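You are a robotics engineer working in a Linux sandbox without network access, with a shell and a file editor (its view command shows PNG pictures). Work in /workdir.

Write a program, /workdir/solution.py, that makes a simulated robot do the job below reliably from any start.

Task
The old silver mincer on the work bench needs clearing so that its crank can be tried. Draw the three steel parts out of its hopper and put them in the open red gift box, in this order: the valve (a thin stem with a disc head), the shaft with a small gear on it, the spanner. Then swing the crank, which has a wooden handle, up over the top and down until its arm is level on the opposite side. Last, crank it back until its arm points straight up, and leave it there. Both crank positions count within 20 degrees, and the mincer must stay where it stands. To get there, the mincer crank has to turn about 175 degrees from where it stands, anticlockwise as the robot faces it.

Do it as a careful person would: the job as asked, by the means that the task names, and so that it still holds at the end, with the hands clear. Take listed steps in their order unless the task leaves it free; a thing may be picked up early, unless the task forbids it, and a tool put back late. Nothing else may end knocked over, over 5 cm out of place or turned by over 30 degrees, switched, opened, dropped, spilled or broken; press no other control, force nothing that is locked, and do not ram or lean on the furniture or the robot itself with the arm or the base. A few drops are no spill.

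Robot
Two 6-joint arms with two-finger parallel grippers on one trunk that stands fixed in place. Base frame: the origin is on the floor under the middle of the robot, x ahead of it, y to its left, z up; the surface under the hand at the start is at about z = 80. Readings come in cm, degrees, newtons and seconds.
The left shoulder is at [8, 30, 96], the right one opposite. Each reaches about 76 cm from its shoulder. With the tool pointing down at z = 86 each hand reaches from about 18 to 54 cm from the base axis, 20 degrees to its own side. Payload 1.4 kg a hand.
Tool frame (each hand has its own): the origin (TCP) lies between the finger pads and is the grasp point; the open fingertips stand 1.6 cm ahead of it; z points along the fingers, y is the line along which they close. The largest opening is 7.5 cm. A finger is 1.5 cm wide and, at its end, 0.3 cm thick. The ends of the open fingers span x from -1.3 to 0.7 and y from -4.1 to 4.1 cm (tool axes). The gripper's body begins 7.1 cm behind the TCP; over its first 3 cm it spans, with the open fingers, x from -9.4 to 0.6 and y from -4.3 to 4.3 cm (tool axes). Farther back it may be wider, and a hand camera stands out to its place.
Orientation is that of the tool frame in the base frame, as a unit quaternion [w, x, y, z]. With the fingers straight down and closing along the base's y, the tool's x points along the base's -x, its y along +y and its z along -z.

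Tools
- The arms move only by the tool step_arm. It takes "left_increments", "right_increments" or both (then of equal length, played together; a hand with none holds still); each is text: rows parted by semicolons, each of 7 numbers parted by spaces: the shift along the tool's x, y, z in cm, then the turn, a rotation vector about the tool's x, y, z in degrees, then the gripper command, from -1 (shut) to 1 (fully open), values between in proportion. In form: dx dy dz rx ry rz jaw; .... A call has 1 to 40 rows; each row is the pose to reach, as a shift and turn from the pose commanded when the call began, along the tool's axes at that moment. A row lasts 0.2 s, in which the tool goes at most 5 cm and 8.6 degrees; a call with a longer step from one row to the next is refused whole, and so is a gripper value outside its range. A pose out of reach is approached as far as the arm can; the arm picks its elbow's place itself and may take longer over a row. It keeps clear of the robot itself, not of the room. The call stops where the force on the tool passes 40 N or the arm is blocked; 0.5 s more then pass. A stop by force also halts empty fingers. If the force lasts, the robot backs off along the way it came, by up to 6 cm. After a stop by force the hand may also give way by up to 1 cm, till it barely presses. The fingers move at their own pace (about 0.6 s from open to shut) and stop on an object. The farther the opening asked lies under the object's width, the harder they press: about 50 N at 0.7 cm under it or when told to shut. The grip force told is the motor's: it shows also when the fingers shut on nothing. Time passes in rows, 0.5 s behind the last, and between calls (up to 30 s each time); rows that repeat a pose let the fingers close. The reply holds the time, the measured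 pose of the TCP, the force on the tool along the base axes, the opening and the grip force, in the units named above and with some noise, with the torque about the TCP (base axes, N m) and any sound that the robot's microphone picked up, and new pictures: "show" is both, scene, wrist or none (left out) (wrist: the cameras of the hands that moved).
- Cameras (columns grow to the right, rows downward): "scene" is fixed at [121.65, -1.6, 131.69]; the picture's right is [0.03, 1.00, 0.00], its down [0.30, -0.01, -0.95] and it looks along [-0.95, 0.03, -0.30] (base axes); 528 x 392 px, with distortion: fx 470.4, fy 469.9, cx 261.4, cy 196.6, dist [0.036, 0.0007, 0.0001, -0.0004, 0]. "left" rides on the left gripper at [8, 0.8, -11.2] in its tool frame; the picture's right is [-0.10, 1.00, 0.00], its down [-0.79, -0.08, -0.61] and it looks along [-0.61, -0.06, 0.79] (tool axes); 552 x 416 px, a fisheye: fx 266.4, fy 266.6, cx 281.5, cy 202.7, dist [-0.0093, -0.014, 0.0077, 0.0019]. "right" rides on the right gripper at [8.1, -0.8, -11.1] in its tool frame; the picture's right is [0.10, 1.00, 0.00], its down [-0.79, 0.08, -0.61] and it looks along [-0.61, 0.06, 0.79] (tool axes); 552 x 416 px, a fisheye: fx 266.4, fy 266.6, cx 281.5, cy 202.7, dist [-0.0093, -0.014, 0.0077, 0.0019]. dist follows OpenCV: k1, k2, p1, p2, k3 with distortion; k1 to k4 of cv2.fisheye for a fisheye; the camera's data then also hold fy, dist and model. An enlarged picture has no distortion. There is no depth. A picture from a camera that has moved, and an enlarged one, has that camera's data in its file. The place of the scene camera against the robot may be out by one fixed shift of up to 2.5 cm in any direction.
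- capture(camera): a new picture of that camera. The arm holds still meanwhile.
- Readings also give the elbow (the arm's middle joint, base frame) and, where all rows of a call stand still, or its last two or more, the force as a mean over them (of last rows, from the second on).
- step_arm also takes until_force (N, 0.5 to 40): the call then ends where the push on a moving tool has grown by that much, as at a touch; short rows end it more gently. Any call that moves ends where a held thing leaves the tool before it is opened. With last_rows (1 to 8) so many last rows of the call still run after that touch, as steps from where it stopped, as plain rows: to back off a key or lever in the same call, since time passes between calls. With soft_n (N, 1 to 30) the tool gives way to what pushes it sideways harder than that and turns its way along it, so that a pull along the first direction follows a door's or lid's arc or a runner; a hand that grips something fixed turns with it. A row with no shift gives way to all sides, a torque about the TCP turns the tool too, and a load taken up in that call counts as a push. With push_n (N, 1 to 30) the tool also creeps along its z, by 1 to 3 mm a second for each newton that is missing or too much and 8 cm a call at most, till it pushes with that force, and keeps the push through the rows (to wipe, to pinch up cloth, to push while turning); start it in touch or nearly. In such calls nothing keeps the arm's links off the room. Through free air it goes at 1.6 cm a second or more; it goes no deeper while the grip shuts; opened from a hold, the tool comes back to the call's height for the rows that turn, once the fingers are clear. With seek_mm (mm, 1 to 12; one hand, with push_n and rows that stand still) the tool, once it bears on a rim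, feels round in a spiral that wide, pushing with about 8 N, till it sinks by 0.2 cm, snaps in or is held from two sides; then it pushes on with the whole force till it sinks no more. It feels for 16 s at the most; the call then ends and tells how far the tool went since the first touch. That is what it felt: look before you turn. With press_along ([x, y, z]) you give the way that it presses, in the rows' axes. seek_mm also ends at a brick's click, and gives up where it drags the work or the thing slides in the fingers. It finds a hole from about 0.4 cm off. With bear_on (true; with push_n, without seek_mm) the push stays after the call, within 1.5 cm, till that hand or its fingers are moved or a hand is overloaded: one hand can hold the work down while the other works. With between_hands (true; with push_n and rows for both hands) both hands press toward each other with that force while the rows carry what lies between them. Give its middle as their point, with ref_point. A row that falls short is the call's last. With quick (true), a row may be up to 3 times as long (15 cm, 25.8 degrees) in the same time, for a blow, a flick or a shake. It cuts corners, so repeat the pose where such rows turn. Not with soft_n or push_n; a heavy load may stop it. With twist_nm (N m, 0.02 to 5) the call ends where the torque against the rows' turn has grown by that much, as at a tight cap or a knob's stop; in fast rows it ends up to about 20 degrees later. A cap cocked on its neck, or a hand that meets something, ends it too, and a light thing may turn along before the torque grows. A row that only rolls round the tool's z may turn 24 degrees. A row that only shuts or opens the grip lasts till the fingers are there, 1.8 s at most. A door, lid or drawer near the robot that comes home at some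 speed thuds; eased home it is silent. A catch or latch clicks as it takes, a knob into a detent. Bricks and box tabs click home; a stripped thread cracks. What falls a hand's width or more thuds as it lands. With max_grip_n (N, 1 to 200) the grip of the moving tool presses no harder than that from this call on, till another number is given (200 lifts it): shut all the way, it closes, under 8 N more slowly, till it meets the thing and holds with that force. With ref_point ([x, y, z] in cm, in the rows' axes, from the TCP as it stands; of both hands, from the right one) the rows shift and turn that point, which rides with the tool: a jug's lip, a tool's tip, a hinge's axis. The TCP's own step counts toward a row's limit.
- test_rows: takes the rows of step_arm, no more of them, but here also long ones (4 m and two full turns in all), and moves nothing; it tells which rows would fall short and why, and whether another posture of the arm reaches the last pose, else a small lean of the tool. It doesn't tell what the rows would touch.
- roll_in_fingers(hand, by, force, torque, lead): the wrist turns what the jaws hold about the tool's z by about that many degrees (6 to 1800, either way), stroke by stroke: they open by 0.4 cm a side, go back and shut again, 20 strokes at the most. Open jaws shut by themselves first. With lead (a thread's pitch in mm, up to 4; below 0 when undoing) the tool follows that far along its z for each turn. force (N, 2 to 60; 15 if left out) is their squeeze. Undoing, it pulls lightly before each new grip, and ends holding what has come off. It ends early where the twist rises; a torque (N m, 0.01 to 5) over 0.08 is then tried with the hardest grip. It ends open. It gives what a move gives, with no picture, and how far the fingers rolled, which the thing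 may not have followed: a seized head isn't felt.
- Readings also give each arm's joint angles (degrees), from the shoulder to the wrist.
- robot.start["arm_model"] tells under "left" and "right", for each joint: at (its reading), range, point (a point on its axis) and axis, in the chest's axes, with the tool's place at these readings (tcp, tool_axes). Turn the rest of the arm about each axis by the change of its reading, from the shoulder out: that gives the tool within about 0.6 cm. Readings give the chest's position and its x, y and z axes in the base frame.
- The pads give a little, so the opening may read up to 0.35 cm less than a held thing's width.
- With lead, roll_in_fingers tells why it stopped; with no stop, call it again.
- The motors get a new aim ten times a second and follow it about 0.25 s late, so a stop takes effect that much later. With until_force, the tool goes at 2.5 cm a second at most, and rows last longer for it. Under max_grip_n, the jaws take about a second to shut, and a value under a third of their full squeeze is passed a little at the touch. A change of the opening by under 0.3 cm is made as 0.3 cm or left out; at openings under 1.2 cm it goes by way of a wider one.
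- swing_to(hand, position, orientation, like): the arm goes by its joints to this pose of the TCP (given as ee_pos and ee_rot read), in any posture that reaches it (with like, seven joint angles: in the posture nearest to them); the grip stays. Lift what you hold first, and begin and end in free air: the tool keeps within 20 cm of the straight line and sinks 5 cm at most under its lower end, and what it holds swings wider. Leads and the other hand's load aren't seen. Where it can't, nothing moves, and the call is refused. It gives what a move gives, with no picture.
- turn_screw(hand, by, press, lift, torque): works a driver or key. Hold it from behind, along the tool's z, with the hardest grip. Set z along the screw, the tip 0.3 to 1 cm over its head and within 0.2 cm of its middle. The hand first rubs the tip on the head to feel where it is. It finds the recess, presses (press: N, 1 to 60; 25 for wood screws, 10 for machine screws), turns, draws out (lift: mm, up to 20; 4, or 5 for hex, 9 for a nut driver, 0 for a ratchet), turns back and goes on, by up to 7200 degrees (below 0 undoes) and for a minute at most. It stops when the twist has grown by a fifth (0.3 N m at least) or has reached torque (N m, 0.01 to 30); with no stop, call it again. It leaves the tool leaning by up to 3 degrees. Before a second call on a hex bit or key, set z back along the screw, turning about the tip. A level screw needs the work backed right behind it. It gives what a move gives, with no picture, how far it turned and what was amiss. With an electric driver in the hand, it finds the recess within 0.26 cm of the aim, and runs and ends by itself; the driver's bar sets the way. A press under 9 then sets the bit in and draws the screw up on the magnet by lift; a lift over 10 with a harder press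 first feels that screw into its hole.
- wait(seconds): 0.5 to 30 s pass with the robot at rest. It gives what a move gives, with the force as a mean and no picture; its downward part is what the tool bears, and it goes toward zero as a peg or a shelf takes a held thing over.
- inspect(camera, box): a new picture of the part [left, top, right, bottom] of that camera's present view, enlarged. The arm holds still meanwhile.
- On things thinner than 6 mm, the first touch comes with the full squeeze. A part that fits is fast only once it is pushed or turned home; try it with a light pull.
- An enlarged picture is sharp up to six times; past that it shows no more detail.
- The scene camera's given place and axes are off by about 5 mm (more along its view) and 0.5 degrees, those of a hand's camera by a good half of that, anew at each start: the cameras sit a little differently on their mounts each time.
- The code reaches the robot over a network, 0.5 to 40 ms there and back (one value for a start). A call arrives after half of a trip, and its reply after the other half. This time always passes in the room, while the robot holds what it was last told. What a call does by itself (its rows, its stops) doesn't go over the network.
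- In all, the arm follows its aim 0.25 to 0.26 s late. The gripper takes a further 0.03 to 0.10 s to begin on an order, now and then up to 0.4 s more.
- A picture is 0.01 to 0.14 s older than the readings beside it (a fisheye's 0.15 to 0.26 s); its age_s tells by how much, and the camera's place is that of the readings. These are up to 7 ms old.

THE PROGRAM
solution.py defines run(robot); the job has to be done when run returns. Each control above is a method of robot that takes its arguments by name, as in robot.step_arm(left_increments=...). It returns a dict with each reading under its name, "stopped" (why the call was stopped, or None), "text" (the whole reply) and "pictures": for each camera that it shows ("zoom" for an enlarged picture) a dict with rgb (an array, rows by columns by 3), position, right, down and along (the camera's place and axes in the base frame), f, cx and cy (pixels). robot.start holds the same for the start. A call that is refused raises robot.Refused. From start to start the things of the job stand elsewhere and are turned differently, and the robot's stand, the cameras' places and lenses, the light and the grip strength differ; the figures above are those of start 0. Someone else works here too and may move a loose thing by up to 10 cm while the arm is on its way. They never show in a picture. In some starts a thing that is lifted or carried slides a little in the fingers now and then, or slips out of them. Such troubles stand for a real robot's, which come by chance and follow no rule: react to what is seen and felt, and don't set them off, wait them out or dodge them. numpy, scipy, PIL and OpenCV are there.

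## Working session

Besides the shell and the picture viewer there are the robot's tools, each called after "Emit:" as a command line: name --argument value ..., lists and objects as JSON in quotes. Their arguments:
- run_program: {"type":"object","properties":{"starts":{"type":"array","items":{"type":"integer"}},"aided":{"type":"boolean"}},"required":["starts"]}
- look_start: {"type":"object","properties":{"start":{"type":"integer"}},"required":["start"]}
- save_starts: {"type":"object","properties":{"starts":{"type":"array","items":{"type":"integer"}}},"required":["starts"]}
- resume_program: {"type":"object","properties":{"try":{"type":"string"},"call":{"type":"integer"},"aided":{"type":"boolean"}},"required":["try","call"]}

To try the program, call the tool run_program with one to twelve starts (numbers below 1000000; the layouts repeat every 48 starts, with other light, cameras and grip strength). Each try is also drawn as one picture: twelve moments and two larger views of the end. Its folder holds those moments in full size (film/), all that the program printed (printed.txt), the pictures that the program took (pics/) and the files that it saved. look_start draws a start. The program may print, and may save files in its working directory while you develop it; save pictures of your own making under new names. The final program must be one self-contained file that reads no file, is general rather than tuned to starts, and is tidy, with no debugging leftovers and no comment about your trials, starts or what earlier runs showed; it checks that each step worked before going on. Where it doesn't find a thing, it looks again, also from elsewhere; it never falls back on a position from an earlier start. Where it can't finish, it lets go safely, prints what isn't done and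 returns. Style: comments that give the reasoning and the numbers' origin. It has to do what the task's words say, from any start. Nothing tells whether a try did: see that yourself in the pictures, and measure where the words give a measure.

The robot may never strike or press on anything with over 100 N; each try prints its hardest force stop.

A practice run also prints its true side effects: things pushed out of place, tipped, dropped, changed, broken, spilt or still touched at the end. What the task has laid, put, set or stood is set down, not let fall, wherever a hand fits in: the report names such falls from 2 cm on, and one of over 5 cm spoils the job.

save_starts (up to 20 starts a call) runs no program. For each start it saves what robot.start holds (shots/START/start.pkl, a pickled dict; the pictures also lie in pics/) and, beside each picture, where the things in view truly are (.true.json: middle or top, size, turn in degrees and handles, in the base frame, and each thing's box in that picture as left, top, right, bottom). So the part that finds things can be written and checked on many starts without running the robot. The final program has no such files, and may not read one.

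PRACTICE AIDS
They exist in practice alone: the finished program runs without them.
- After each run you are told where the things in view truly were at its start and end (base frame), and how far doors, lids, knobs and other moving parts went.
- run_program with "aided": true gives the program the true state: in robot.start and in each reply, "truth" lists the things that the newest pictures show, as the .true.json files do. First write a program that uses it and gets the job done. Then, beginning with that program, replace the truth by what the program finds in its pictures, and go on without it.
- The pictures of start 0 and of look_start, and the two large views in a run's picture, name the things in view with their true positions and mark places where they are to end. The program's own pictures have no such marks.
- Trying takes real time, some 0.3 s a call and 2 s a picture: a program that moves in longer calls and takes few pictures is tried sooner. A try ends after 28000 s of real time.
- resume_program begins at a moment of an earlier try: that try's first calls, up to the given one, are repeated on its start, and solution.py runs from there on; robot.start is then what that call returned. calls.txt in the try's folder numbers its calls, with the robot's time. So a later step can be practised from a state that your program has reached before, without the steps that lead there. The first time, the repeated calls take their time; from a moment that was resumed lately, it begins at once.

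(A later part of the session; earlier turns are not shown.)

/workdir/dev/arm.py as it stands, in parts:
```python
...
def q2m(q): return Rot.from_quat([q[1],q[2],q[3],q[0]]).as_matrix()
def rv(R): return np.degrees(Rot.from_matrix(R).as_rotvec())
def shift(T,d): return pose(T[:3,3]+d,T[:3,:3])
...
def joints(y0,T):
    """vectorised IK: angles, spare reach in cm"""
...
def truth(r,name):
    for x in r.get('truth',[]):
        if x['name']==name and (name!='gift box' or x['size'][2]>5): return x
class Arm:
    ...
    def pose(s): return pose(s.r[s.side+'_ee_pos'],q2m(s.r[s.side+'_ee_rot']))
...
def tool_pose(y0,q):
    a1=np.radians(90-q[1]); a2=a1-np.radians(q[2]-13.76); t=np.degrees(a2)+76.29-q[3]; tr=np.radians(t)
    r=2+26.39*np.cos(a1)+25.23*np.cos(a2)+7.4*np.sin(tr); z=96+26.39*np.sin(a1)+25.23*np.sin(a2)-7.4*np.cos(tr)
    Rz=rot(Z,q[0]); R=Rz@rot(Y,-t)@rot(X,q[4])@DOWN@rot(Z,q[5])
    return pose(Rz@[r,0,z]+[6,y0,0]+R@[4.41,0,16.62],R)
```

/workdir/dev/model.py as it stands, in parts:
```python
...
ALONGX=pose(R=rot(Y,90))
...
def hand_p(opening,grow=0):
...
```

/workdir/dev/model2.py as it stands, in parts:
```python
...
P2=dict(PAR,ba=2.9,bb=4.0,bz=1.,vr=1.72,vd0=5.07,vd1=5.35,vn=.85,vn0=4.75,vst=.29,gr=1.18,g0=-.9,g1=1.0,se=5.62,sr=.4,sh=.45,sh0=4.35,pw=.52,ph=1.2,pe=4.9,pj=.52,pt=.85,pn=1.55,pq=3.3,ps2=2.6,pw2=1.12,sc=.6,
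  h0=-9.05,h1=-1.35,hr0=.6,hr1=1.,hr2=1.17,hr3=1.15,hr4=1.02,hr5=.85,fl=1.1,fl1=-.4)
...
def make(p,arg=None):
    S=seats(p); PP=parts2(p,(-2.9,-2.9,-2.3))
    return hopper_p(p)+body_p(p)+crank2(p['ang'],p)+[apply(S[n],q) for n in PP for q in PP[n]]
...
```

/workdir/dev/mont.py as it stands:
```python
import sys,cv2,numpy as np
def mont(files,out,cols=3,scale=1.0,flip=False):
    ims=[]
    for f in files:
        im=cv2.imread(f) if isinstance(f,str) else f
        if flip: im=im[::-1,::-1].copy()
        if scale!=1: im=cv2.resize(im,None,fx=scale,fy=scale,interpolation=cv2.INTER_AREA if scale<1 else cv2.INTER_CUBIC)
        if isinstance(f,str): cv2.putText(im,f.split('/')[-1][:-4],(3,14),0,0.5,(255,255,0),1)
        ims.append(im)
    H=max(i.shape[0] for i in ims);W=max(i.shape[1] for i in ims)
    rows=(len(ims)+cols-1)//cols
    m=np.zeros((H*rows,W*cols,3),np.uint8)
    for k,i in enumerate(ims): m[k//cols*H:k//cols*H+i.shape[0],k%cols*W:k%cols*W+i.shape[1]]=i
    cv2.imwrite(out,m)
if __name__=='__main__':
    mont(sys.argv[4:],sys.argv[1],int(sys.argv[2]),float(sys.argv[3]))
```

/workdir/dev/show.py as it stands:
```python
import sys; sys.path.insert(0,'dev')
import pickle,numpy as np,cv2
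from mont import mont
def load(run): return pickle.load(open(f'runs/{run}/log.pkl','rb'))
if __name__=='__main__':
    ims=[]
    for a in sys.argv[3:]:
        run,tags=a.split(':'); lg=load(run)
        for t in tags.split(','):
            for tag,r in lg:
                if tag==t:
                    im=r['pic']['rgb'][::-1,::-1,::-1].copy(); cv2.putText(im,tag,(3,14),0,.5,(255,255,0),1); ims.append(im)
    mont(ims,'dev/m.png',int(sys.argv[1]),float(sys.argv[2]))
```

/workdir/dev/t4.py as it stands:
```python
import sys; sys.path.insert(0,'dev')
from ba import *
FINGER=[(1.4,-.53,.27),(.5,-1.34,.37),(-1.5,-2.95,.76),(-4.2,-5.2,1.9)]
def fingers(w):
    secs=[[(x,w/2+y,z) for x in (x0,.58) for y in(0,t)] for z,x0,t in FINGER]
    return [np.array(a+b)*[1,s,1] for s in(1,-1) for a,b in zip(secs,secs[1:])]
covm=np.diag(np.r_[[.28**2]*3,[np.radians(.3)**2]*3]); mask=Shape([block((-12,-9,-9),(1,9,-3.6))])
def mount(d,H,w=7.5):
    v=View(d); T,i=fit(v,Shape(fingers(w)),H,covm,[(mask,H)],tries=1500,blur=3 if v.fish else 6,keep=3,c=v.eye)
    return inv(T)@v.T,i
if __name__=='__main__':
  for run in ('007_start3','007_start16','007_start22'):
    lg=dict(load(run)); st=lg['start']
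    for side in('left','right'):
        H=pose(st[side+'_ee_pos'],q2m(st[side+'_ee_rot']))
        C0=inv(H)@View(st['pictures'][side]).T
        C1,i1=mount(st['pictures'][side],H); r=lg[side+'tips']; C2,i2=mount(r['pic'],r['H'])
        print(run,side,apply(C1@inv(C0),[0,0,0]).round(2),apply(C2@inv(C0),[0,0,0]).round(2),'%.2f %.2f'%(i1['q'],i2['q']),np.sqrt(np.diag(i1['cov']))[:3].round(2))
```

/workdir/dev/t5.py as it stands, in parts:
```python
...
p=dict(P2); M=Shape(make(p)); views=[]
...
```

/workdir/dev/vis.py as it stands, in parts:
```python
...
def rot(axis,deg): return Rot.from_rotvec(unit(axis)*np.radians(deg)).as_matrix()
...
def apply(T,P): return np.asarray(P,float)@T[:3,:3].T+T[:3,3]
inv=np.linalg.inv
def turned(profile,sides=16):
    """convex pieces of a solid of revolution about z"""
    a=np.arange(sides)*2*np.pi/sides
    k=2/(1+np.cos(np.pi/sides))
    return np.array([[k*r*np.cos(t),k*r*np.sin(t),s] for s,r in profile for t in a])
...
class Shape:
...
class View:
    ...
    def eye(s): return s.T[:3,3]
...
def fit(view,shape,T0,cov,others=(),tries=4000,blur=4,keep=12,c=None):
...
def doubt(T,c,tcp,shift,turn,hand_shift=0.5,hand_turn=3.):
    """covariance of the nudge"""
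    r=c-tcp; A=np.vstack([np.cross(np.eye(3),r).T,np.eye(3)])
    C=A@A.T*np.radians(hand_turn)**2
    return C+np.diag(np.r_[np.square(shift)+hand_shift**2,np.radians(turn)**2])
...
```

View /workdir/dev/m.png

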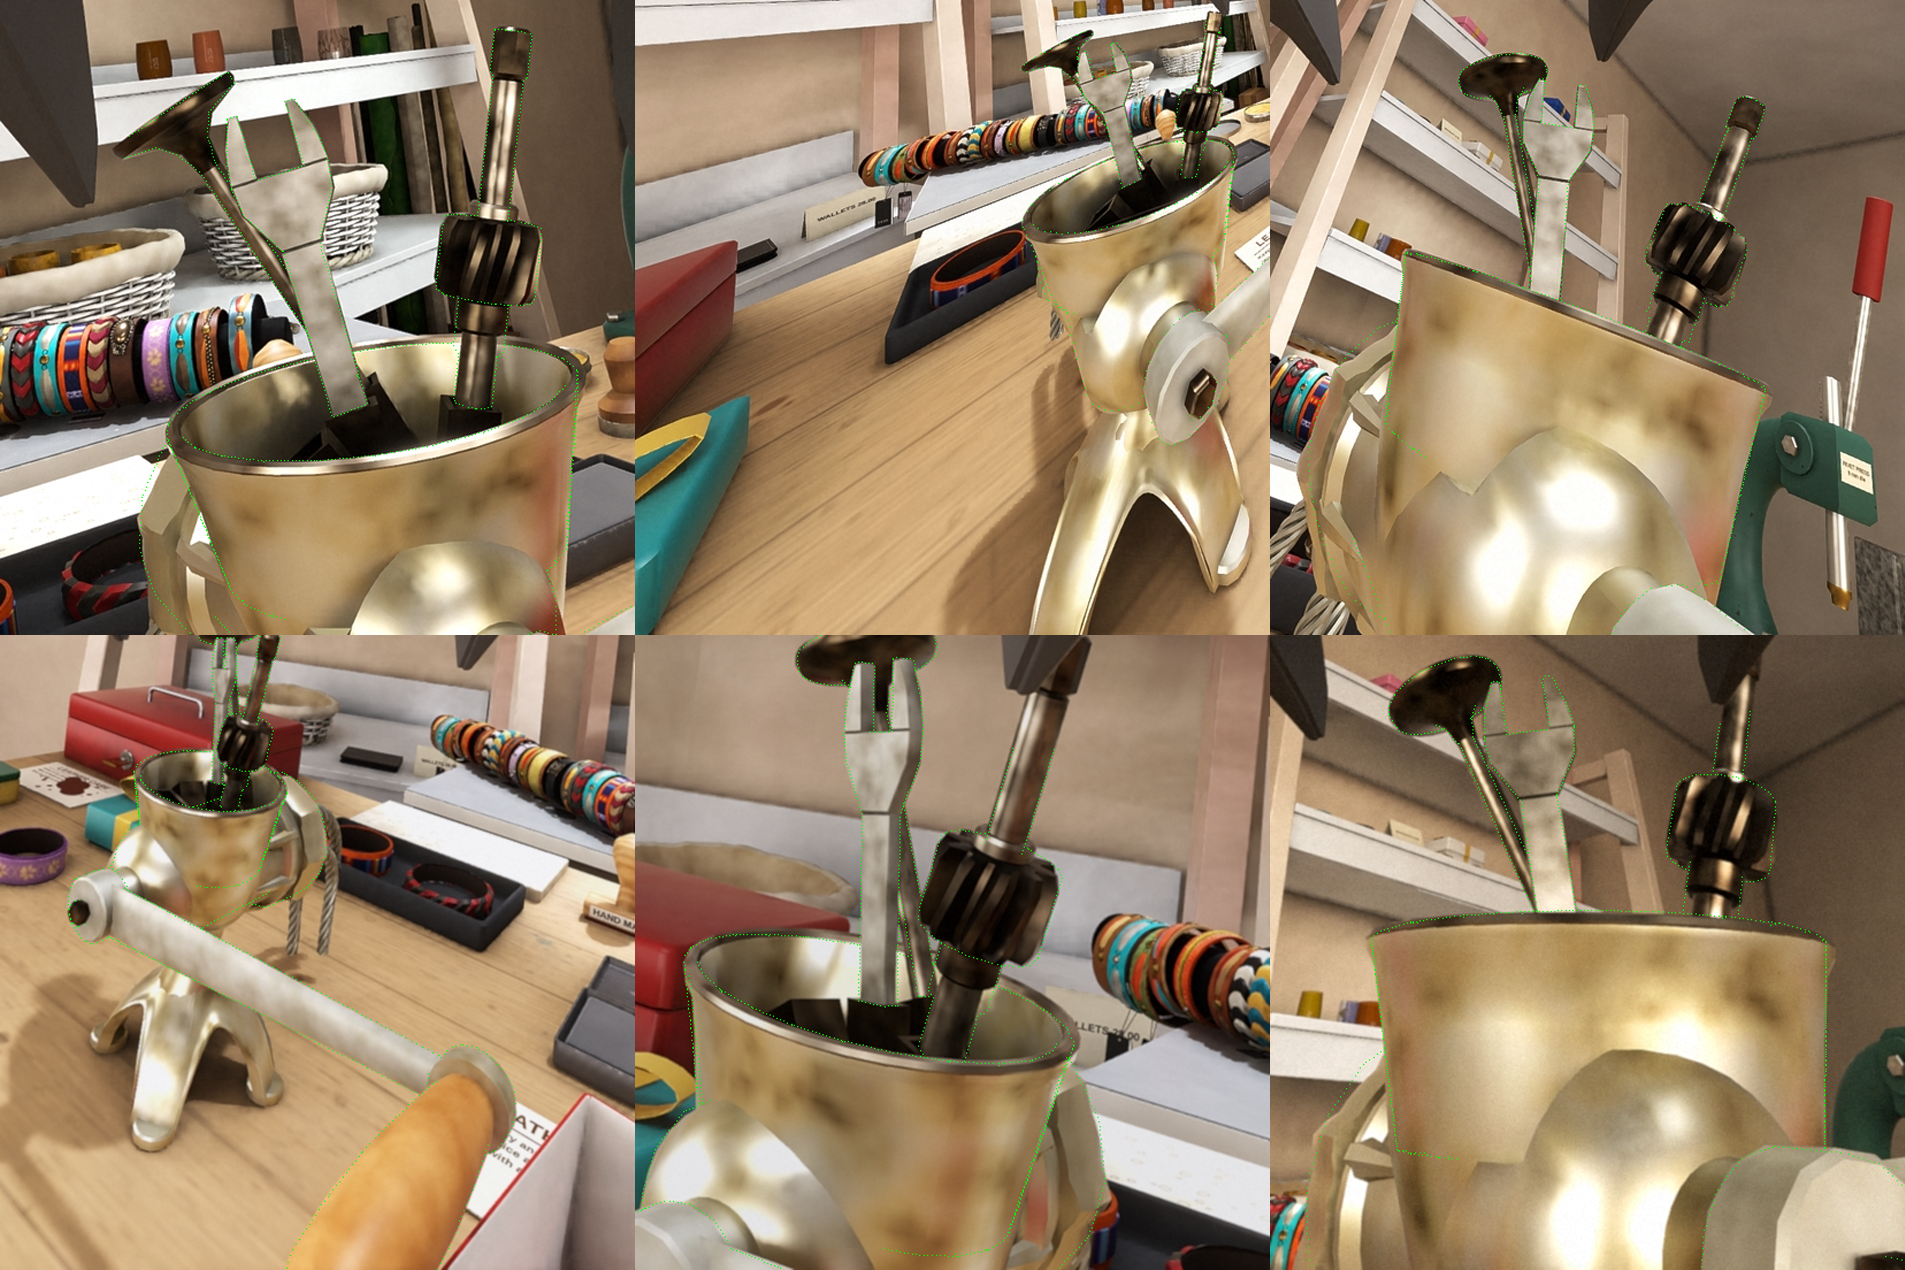

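```bash
cd /workdir && cat >> dev/model2.py <<'EOF'
def body_p(p):
    return [apply(ALONGX,turned(q)) for q in ([(p['hub0'],p['hub']),(p['hub1'],p['hub'])],[(.5,p['nk']),(p['b0'],p['nk'])],[(p['b0'],p['br']),(2.2,p['b2']),(3.5,p['body']),(10.5,p['b3'])],[(p['r0'],p['rr']),(p['r1'],p['rr'])])]
def hopper_p(p):
    a=np.linspace(0,2*np.pi,25); Rz=rot(Z,p['ey'])
    def ring(cx,cy,z,ra,rb,tx=0,ty=0): return np.stack([ra*np.cos(a),rb*np.sin(a),0*a],1)@Rz.T@rot(X,tx).T@rot(Y,ty).T+[cx,cy,z]
    rings=np.stack([ring(p['rx'],p['ry'],p['rz'],p['ra']-t,p['rb']-t,p['tx'],p['ty']) for t in(0,.3)]+[ring(p['bx'],p['by'],1,p['ba']-t,p['bb']-t) for t in (0,.3)],1)
    return [rings[i:i+2].reshape(-1,3) for i in range(24)]
P2.update(ey=-31,ra=3.78,rb=4.85,ba=2.95,bb=4.0,rx=5.75,ry=-.4,bx=5.7,by=-.5,rz=4.85,vst=.23,tx=0,ty=0,nk=1.1,b2=2.2,b3=2.6,r0=10.3,r1=12.5,rr=3.5,g0=-.68,g1=1.0,se=5.65,sh0=4.55,pe=4.9,pn=1.5,pq=3.27,ps2=2.6,vd1=5.4,vd0=5.08,vn0=4.8,vn=.78)
EOF
sed -i "s/^free=.*/free=[k for k in p if k not in('hx','hr','bz','vx','vy','vz','sx','sy','sz','px','py','pz','R','ang','se','pe','vd1','vl','pl','vs','ps')]/; s/^prior\['ey'\]=.*/prior['ey']=(-28,15);prior['tx']=prior['ty']=(0,3)/" dev/t5.py
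time python dev/t5.py | cut -c1-1600
```

```text
0.2837687992536637 vx 8.10(+0.00) vy 0.20(+0.00) vz 7.10(+0.00) vl 27.00(+0.00) vs 0.00(+0.00) sx 4.60(+0.00) sy -3.30(+0.00) sz 7.30(+0.00) sl -14.63(-0.03) ss -0.37(-0.37) px 6.85(+0.00) py 0.15(+0.00) pz 6.80(+0.00) pl 9.00(+0.00) ps 0.00(+0.00) rx 5.84(+0.09) ry -0.42(-0.02) rz 4.71(-0.14) ra 3.70(-0.08) rb 4.81(-0.04) bx 5.74(+0.04) by -0.54(-0.04) ba 2.94(-0.01) bb 3.90(-0.10) R 17.28(+0.00) ang 5.70(+0.00) hx 0.00(+0.00) hr 1.00(+0.00) a0 1.03(-0.07) a1 0.49(-0.01) ax0 -0.09(+0.01) ax1 -0.97(-0.12) hub 1.39(+0.09) hub0 -0.72(+0.08) hub1 0.47(-0.08) body 2.89(+0.09) b0 1.45(-0.05) b1 3.00(+0.00) br 1.68(+0.18) bz 1.00(+0.00) vr 1.70(-0.02) vd0 5.10(+0.02) vd1 5.40(+0.00) vn 0.79(+0.01) vn0 4.87(+0.07) vst 0.27(+0.04) gr 1.18(-0.00) g0 -0.71(-0.03) g1 1.03(+0.03) se 5.65(+0.00) sr 0.36(+0.01) sh 0.44(-0.01) sh0 4.56(+0.01) pw 0.44(-0.02) ph 1.17(-0.03) pe 4.90(+0.00) pj 0.60(+0.00) pt 0.82(-0.03) pn 1.54(+0.04) pq 3.33(+0.06) ps2 2.69(+0.09) pw2 1.12(-0.00) sc 0.60(-0.00) h0 -9.17(-0.12) h1 -1.42(-0.07) hr0 0.70(+0.00) hr1 1.09(+0.02) hr2 1.17(-0.00) hr3 1.17(+0.02) hr4 1.01(-0.01) hr5 0.81(-0.04) fl 1.14(+0.04) fl1 -0.64(-0.24) ey -28.60(+2.40) tx -1.63(-1.63) ty -4.13(-4.13) nk 1.06(-0.04) b2 2.32(+0.12) b3 2.90(+0.30) r0 10.55(+0.25) r1 13.15(+0.65) rr 3.41(-0.09)
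t3Lzlook0 0.31 [ 0.2  -0.99  1.57] [-3.9 -1.3  1.1]
t3Lztop0 0.29 [ 0.03 -0.82  1.72] [-3.2 -0.3  0.7]
t3Lzlook1 0.31 [-0.45 -1.13  1.08] [-4.2 -0.5  1. ]
t3Lztop1 0.28 [-0.46 -1.12  1.08] [-4.  -0.2  1.5]
t3Lzlook2 0.34 [ 0.26 -0.54  1.96] [-2.8 -1.1  1.5]
t3Lztop2 0.28 [ 0.33 -0.58  1.88] [-2.2 -0.5  1.9]
t3Lzprevalve 0.30 [-0.68 -0.6   2.18] [-4.2 -2.2  0.2]
t3Lzpreshaft 0.31 [-0.79 -0.75  1.95] [-5.4 -2.1  0.1]
t3Lzprespanner 0.31 [-0.61 -0.39  2.12] [-4.6 -2.1  0.4]
t3Rzlook0 0.32 [-0.52  1.53  2.41] [ 3.8 -0.9  2. ]
t3Rztop0 0.22 [-0.51  1.56  2.38] [ 3.5 -0.8  2.2]
t3Rzlook1 0.28 [-0.38  1.33  1.95] [ 3.7 -0.6  1.4]
t3Rztop1 0.22 [-0.48  1.27  1.98] [ 3.7 -0.2  1.9]
16Lztop0 0.26 [-0.08 -0.5   1.64] [-2.5 -0.2  0.1]
16Lztop1 0.26 [-0.01 -0.71  1.16] [-3.3 -0.2  1.4]
16Lztop2 0.27 [ 0.35 -0.36  1.99] [-2.1 -1.3  1.8]
16Lzprevalve 0.28 [-0.55 -0.38  1.95] [-3.4 -2.2  0.6]
16Lzpreshaft 0.29 [-0.74 -0.44  1.94] [-4.5 -2.4  0.2]
16Lzprespanner 0.22 [-0.63 -0.    1.81] [-4.2 -3.  -4.2]
16Rzlook0 0.33 [ 0.81 -0.14 -1.03] [-0.7  1.3  0.1]
16Rztop0 0.27 [ 0.93 -0.07 -0.94] [-0.6  1.2  0.2]
16Rzlook1 0.35 [ 0.51  0.02 -0.7 ] [-0.8  1.4 -0.5]
16Rztop1 0.25 [ 0.58 -0.11 -0.8 ] [ 0.1 -0.2 -0.3]
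22Lztop0 0.27 [ 0.51  0.22 -1.25] [ 3.4  2.5 -1.2]
22Lztop1 0.24 [ 0.93  0.18 -0.51] [ 2.9  1.3 -0.9]
22Lztop2 0.27 [ 0.49 -0.31 -1.14] [ 2.9  1.2 -0.6]
22Lzprevalve 0.29 [ 1.03  0.28 -1.38] [ 2.2 -0.3  0.8]
22Lzpreshaft 0.33 [ 1.06  0.48 -0.95] [2.7 0.2 1.2]
22Lzprespanner 0.31 [ 1.    0.18 -1.27] [ 2.4 -0.2 -0.8]
22Rzlook0 0.32 [0.36 0.39 0.26] [0.5 0.2 0.7]
22Rztop0 0.26 [0.47 0.52 0.16] [0.5 0.1 0.9]
22Rzlook1 0.29 [0.35 0.19 0.32] [0.3 0.3 0.1]
22Rztop1 0.25 [0.37 0.17 0.16] [ 1.4 -1.3  0.4]
zleft30_0 0.23 [-0.46 -0.12 -1.26] [ 0.1  2.4 -0.4]
zleft55_0 0.30 [ 0.17 -0.3  -0.75] [ 0.   2.1 -0.8]
zleft70_0 0.25 [ 0.12 -0.22 -0.91] [ 0.2  2.2 -1.2]
zleft55_30 0.28 [ 0.08 -0.39 -0.62] [ 0.1  1.7 -0.7]
zleft55_-25 0.29 [ 0.13 -0.06 -0.87] [0.8 3.4 0.5]
zright30_0 0.35 [0.65 0.21 0.98] [ 2.6 -0.1 -1.2]
zright55_0 0.32 [0.29 0.38 1.01] [3.1 1.1 0. ]
zright70_0 0.25 [-0.    0.49  1.29] [3.  0.7 0.7]
zright55_30 0.27 [0.47 0.35 1.2 ] [2.8 1.1 0. ]
zright55_-25 0.29 [0.7  0.3  0.84] [ 3.3  0.7 -0.5]
real	1m54.590s
user	3m5.704s
sys	0m8.472s
```

```bash
cd /workdir && cat > dev/t6.py <<'EOF'
import sys; sys.path.insert(0,'dev')
from ba import *
import glob
ims=[]
for s in (43,45,18,6,27,42):
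    lg=dict(load('006_start%d'%s)); st=lg['start']
    for tag,side in(('L','left'),('R','right')):
        H=pose(st[side+'_ee_pos'],q2m(st[side+'_ee_rot'])); v=View(lg[tag]['pictures']['zoom'])
        sh=pickle.load(open('dev/shift.pkl','rb'))
        print(s,tag,v.eye.round(0),v.f.round(0))
        if (s,tag) in((43,'L'),(45,'L'),(45,'R'),(18,'R'),(6,'L'),(27,'R')): ims.append(v.rgb[...,::-1])
mont(ims,'dev/m.png',3,1.1); print(sh)
EOF
python dev/t6.py
```

```text
43 L [ 65.  75. 131.] [844. 844.]
43 R [ 65.  75. 131.] [1564. 1564.]
45 L [ 52. -94. 136.] [1808. 1808.]
45 R [ 52. -94. 136.] [1047. 1047.]
18 L [ 89. -65. 134.] [1570. 1570.]
18 R [ 89. -65. 134.] [977. 977.]
6 L [132. -16. 122.] [1454. 1454.]
6 R [132. -16. 122.] [1316. 1316.]
27 L [ 86. 107. 131.] [1331. 1331.]
27 R [ 86. 107. 131.] [2054. 2054.]
42 L [137. -50. 155.] [1906. 1906.]
42 R [137. -50. 155.] [1586. 1586.]
{43: array([-1.49551935, -0.5363263 , -1.0214045 ]), 45: array([-0.59831497, -0.15358582, -0.84306696]), 18: array([ 0.91395178, -0.59973019, -1.96245898]), 6: array([ 0.69343149, -1.21401302, -1.88567308]), 27: array([ 0.59700726, -0.82170753, -0.94349446]), 42: array([ 0.29918521, -0.06061917, -0.42260172])}
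```

View /workdir/dev/m.png

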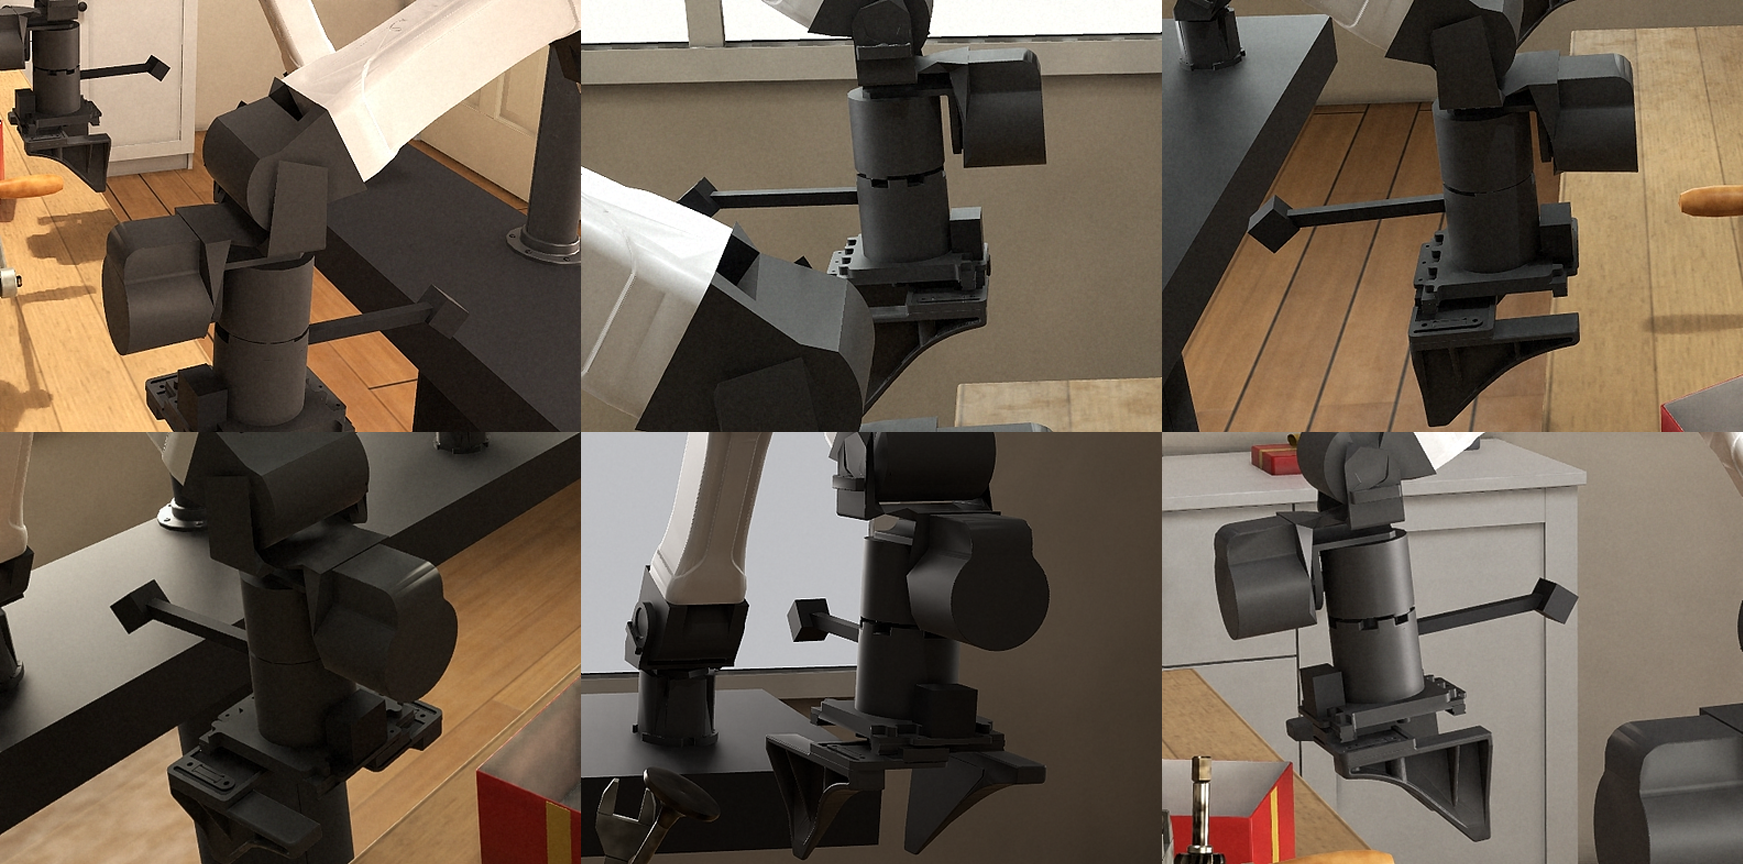

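```bash
cd /workdir && cat > dev/t7.py <<'EOF'
import sys; sys.path.insert(0,'dev')
from t4 import *
from model2 import make
p=pickle.load(open('dev/par.pkl','rb')); M=Shape(make(p)); out=[]
def add(d,H,K,piv,run,side,tag):
    v=View(d); v.T=H@K@inv(H)@v.T; T0=pose(piv); c=apply(T0,[6,-1,6]); oth=[(Shape(hand_p(7.5,.3)),H)]
    cov=doubt(T0,c,H[:3,3],[.1,.1,.1],[.1,.1,.1],.7,3)
    T,i=fit(v,M,T0,cov,oth,tries=8000,blur=4 if v.fish else 8,c=c,keep=8)
    out.append(dict(run=run,side=side,tag=tag,H=H,Ht=pose(piv)@inv(T)@H,q=i['q'],cov=i['cov'],c=c,T=T))
for run in ('007_start3','007_start16','007_start22'):
    lg=load(run); st=lg[0][1]; piv=np.array(truth(st,'mincer crank')['pivot']); K={}
    for side in('left','right'):
        H=pose(st[side+'_ee_pos'],q2m(st[side+'_ee_rot'])); K[side]=mount(st['pictures'][side],H)[0]@inv(inv(H)@View(st['pictures'][side]).T)
    for tag,r in lg:
        if tag[1:5] in('zloo','zpre','surv'): add(r['pic'],r['H'],K[r['side']],piv,run,r['side'],tag)
lg=load('005_start0'); st=lg[0][1]; piv=np.array(truth(st,'mincer crank')['pivot'])
for side in('left','right'):
    H=pose(st[side+'_ee_pos'],q2m(st[side+'_ee_rot'])); K[side]=mount(st['pictures'][side],H)[0]@inv(inv(H)@View(st['pictures'][side]).T)
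for tag,r in lg[3:]:
    side='left' if 'left' in tag else 'right'
    if tag[0]!='z': H=pose(r[side+'_ee_pos'],q2m(r[side+'_ee_rot']))
    else: add(r['pictures']['zoom'],H,K[side],piv,'005',side,tag)
pickle.dump(out,open('dev/handerr.pkl','wb'))
EOF
python dev/t7.py; cat > dev/t8.py <<'EOF'
import sys; sys.path.insert(0,'dev')
from arm import *
from scipy.optimize import least_squares
np.set_printoptions(suppress=True,linewidth=160)
D=pickle.load(open('dev/handerr.pkl','rb'))
for key in sorted({(d['run'],d['side']) for d in D}):
    ds=[d for d in D if (d['run'],d['side'])==key]; y0=30 if key[1]=='left' else -30
    def res(x,d):
        T=tool_pose(y0,joints(y0,d['H'])[0]+x[:6]); E=d['Ht']@inv(T)
        return np.r_[apply(E,d['c'])-d['c'],rv(E[:3,:3])]
    r=least_squares(lambda x:np.r_[np.concatenate([res(x,d)/[.15,.15,.15,.6,.6,.6] for d in ds]),x/2],np.zeros(6),loss='soft_l1')
    print(key,r.x.round(2))
    for d in ds: print('   %-14s'%d['tag'],'%.2f'%d['q'],res(r.x,d).round(2),'dq',(joints(y0,d['Ht'])[0]-joints(y0,d['H'])[0]).round(1))
EOF
python dev/t8.py
```

```text
('005', 'left') [-0.17 -2.31  2.6  -2.13  0.66 -0.18]
   zleft30_0      0.38 [-0.03  0.04  0.07 -0.18 -0.56  0.02] dq [-0.1 -6.   9.7 -6.1  0.6 -0.2]
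   zleft55_0      0.44 [-0.06  0.04 -0.13  0.28 -0.17  0.44] dq [-0.7 -2.6  3.2 -2.5  1.6 -0.5]
   zleft70_0      0.42 [ 0.15 -0.1   0.07  0.23 -0.47  0.63] dq [-1.3 -2.2  2.9 -2.9  2.4 -0.5]
   zleft55_30     0.42 [-0.03  0.2  -0.01 -0.45  0.04  0.29] dq [ 0.3 -2.6  3.3 -2.6  0.2 -0.4]
   zleft55_-25    0.43 [-0.1  -0.2  -0.12 -0.18 -1.53 -0.86] dq [-0.3 -4.3  7.  -6.5  0.6  0.9]
('005', 'right') [ 0.89 -0.18  0.39  0.33 -2.12 -1.88]
   zright30_0     0.45 [ 0.07  0.03 -0.09  0.19  0.75 -0.37] dq [  0.8   5.8 -11.4   6.8  -1.8  -1.4]
   zright55_0     0.46 [ 0.06 -0.01  0.13 -0.32 -0.5  -0.53] dq [ 1.7 -0.6  0.8  0.1 -3.4 -1.4]
   zright70_0     0.40 [ 0.03  0.03 -0.12 -0.36 -0.18 -0.41] dq [ 1.8 -0.2  0.5  0.3 -3.5 -1.7]
   zright55_30    0.44 [-0.2  -0.14  0.14 -0.18 -0.28 -0.65] dq [ 1.3 -1.7  1.9 -0.2 -3.  -1.1]
   zright55_-25   0.42 [-0.21  0.14 -0.02 -0.32 -0.2  -0.19] dq [ 1.7 -0.2  0.4  0.7 -3.  -1.3]
('007_start16', 'left') [ 0.01  1.75 -2.62  4.07  0.56  2.55]
   Lsurvey        0.31 [-0.15  1.17 -1.55  0.96  2.5   2.13] dq [-0.6  4.1 -6.4  8.2  2.   0.2]
   Lzlook0        0.42 [ 0.33 -0.02  0.14 -0.24 -0.35  0.14] dq [ 0.1  2.1 -3.   3.7  0.6  2.5]
   Lzlook1        0.41 [ 0.33 -0.22  0.14 -0.1  -0.58 -0.35] dq [ 0.   2.7 -4.2  4.2  0.3  2.9]
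   Lzlook2        0.46 [ 0.04 -0.04 -0.06 -0.33 -0.03 -0.1 ] dq [ 0.1  1.8 -2.3  3.5  0.2  2.4]
   Lzprevalve     0.44 [ 0.02 -0.03  0.1   0.12  0.28 -1.13] dq [ 0.4  2.1 -3.9  5.3 -1.   2.7]
   Lzpreshaft     0.45 [ 0.24  0.14 -0.26  0.5   0.68 -0.62] dq [ 0.6  2.  -3.4  5.5 -0.6  2.7]
   Lzprespanner   0.45 [-0.08 -0.25  0.15  0.48  0.54 -0.94] dq [ 0.1  1.6 -3.7  6.  -0.5  2.8]
('007_start16', 'right') [-0.36 -1.95  2.25 -1.28  1.07  0.13]
   Rsurvey        0.42 [ 0.13  0.06 -0.05  0.82  0.35  0.01] dq [-1.  -1.4  2.2 -1.5  2.1 -0. ]
   Rzlook0        0.47 [-0.31  0.    0.09 -0.23 -0.62 -0.59] dq [ 0.4 -3.7  5.1 -3.  -0.2  0.6]
   Rzlook1        0.47 [ 0.03 -0.05 -0.05 -0.15 -0.86  0.12] dq [-0.3 -2.5  4.2 -3.3  0.9 -0.3]
('007_start22', 'left') [ 0.1  -2.49  3.   -2.03 -0.17 -2.88]
   Lsurvey        0.34 [ 0.05  0.25  0.66 -0.25 -1.22 -0.06] dq [ 0.5 -4.3  5.5 -3.9 -0.3 -2.4]
   Lzlook0        0.40 [-0.07 -0.07  0.27 -0.12 -0.76  0.03] dq [-0.1 -3.3  4.5 -3.5  0.  -2.9]
   Lzlook1        0.41 [-0.18 -0.08 -0.16  0.01 -1.01  0.14] dq [-0.3 -4.2  7.1 -5.3  0.5 -2.8]
   Lzlook2        0.46 [-0.01  0.38 -0.02 -0.43 -0.68  0.02] dq [ 0.7 -3.2  5.1 -4.2 -0.9 -2.9]
   Lzprevalve     0.46 [-0.05  0.06 -0.12  0.59  0.58 -0.73] dq [ 0.4 -2.4  2.  -0.3 -1.2 -2.4]
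   Lzpreshaft     0.48 [-0.06 -0.39 -0.03  0.4   0.   -1.17] dq [ 0.2 -2.4  2.8 -1.7 -1.4 -2.5]
   Lzprespanner   0.49 [ 0.02  0.04 -0.08  0.53  0.54  0.91] dq [-0.4 -2.9  2.8 -0.7  1.2 -2.4]
('007_start22', 'right') [-0.21 -0.57  0.79  0.19  0.32 -0.01]
   Rsurvey        0.34 [-0.01  0.    0.16 -0.27 -0.48  0.01] dq [ 0.  -1.2  1.4 -0.2 -0.   0.1]
   Rzlook0        0.44 [-0.03 -0.15 -0.06 -0.47 -0.6  -0.81] dq [ 0.5 -1.7  3.  -1.2 -1.3  0.3]
   Rzlook1        0.42 [-0.08  0.09 -0.09 -0.26 -0.53 -0.29] dq [ 0.3 -0.8  1.9 -1.  -0.7 -0. ]
('007_start3', 'left') [ 0.38  1.71 -1.98  3.76  0.27  3.39]
   Lsurvey        0.35 [-0.06  0.39 -0.41 -0.16 -0.02  0.75] dq [0.5 0.6 0.5 2.3 0.4 2.8]
   Lzlook0        0.42 [ 0.08  0.07  0.27 -0.35 -0.62 -0.02] dq [ 0.6  1.2 -1.1  2.7  0.1  3.5]
   Lzlook1        0.40 [ 0.28  0.05  0.06  0.07 -0.42  0.2 ] dq [ 0.4  2.  -2.1  3.3  0.6  3.5]
   Lzlook2        0.46 [ 0.   -0.12 -0.08 -0.26 -0.36 -0.35] dq [ 0.5  1.7 -1.3  2.7 -0.2  3.5]
   Lzprevalve     0.48 [-0.02 -0.18  0.08  0.42  0.58 -0.61] dq [ 0.4  1.6 -3.1  5.7 -0.3  3.7]
   Lzpreshaft     0.49 [ 0.12  0.12 -0.15  0.35  0.52 -0.61] dq [ 1.   1.6 -2.3  4.8 -0.9  3.5]
   Lzprespanner   0.50 [-0.13 -0.28  0.07  0.22  0.31 -0.97] dq [ 0.5  1.5 -2.5  4.8 -0.8  3.6]
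('007_start3', 'right') [-0.01  1.66 -0.95  2.26 -2.19 -1.49]
   Rsurvey        0.35 [-0.08  0.16 -0.01  0.33  0.55 -0.75] dq [ 0.6  1.3 -0.8  3.  -2.5 -0.1]
   Rzlook0        0.44 [ 0.26 -0.11  0.06 -0.4  -0.61 -1.08] dq [ 0.9  1.3 -0.4  1.6 -4.2 -0.7]
   Rzlook1        0.42 [-0.04  0.09 -0.04 -0.    0.2  -0.46] dq [ 0.4  2.  -1.5  2.7 -2.9 -0.9]
```

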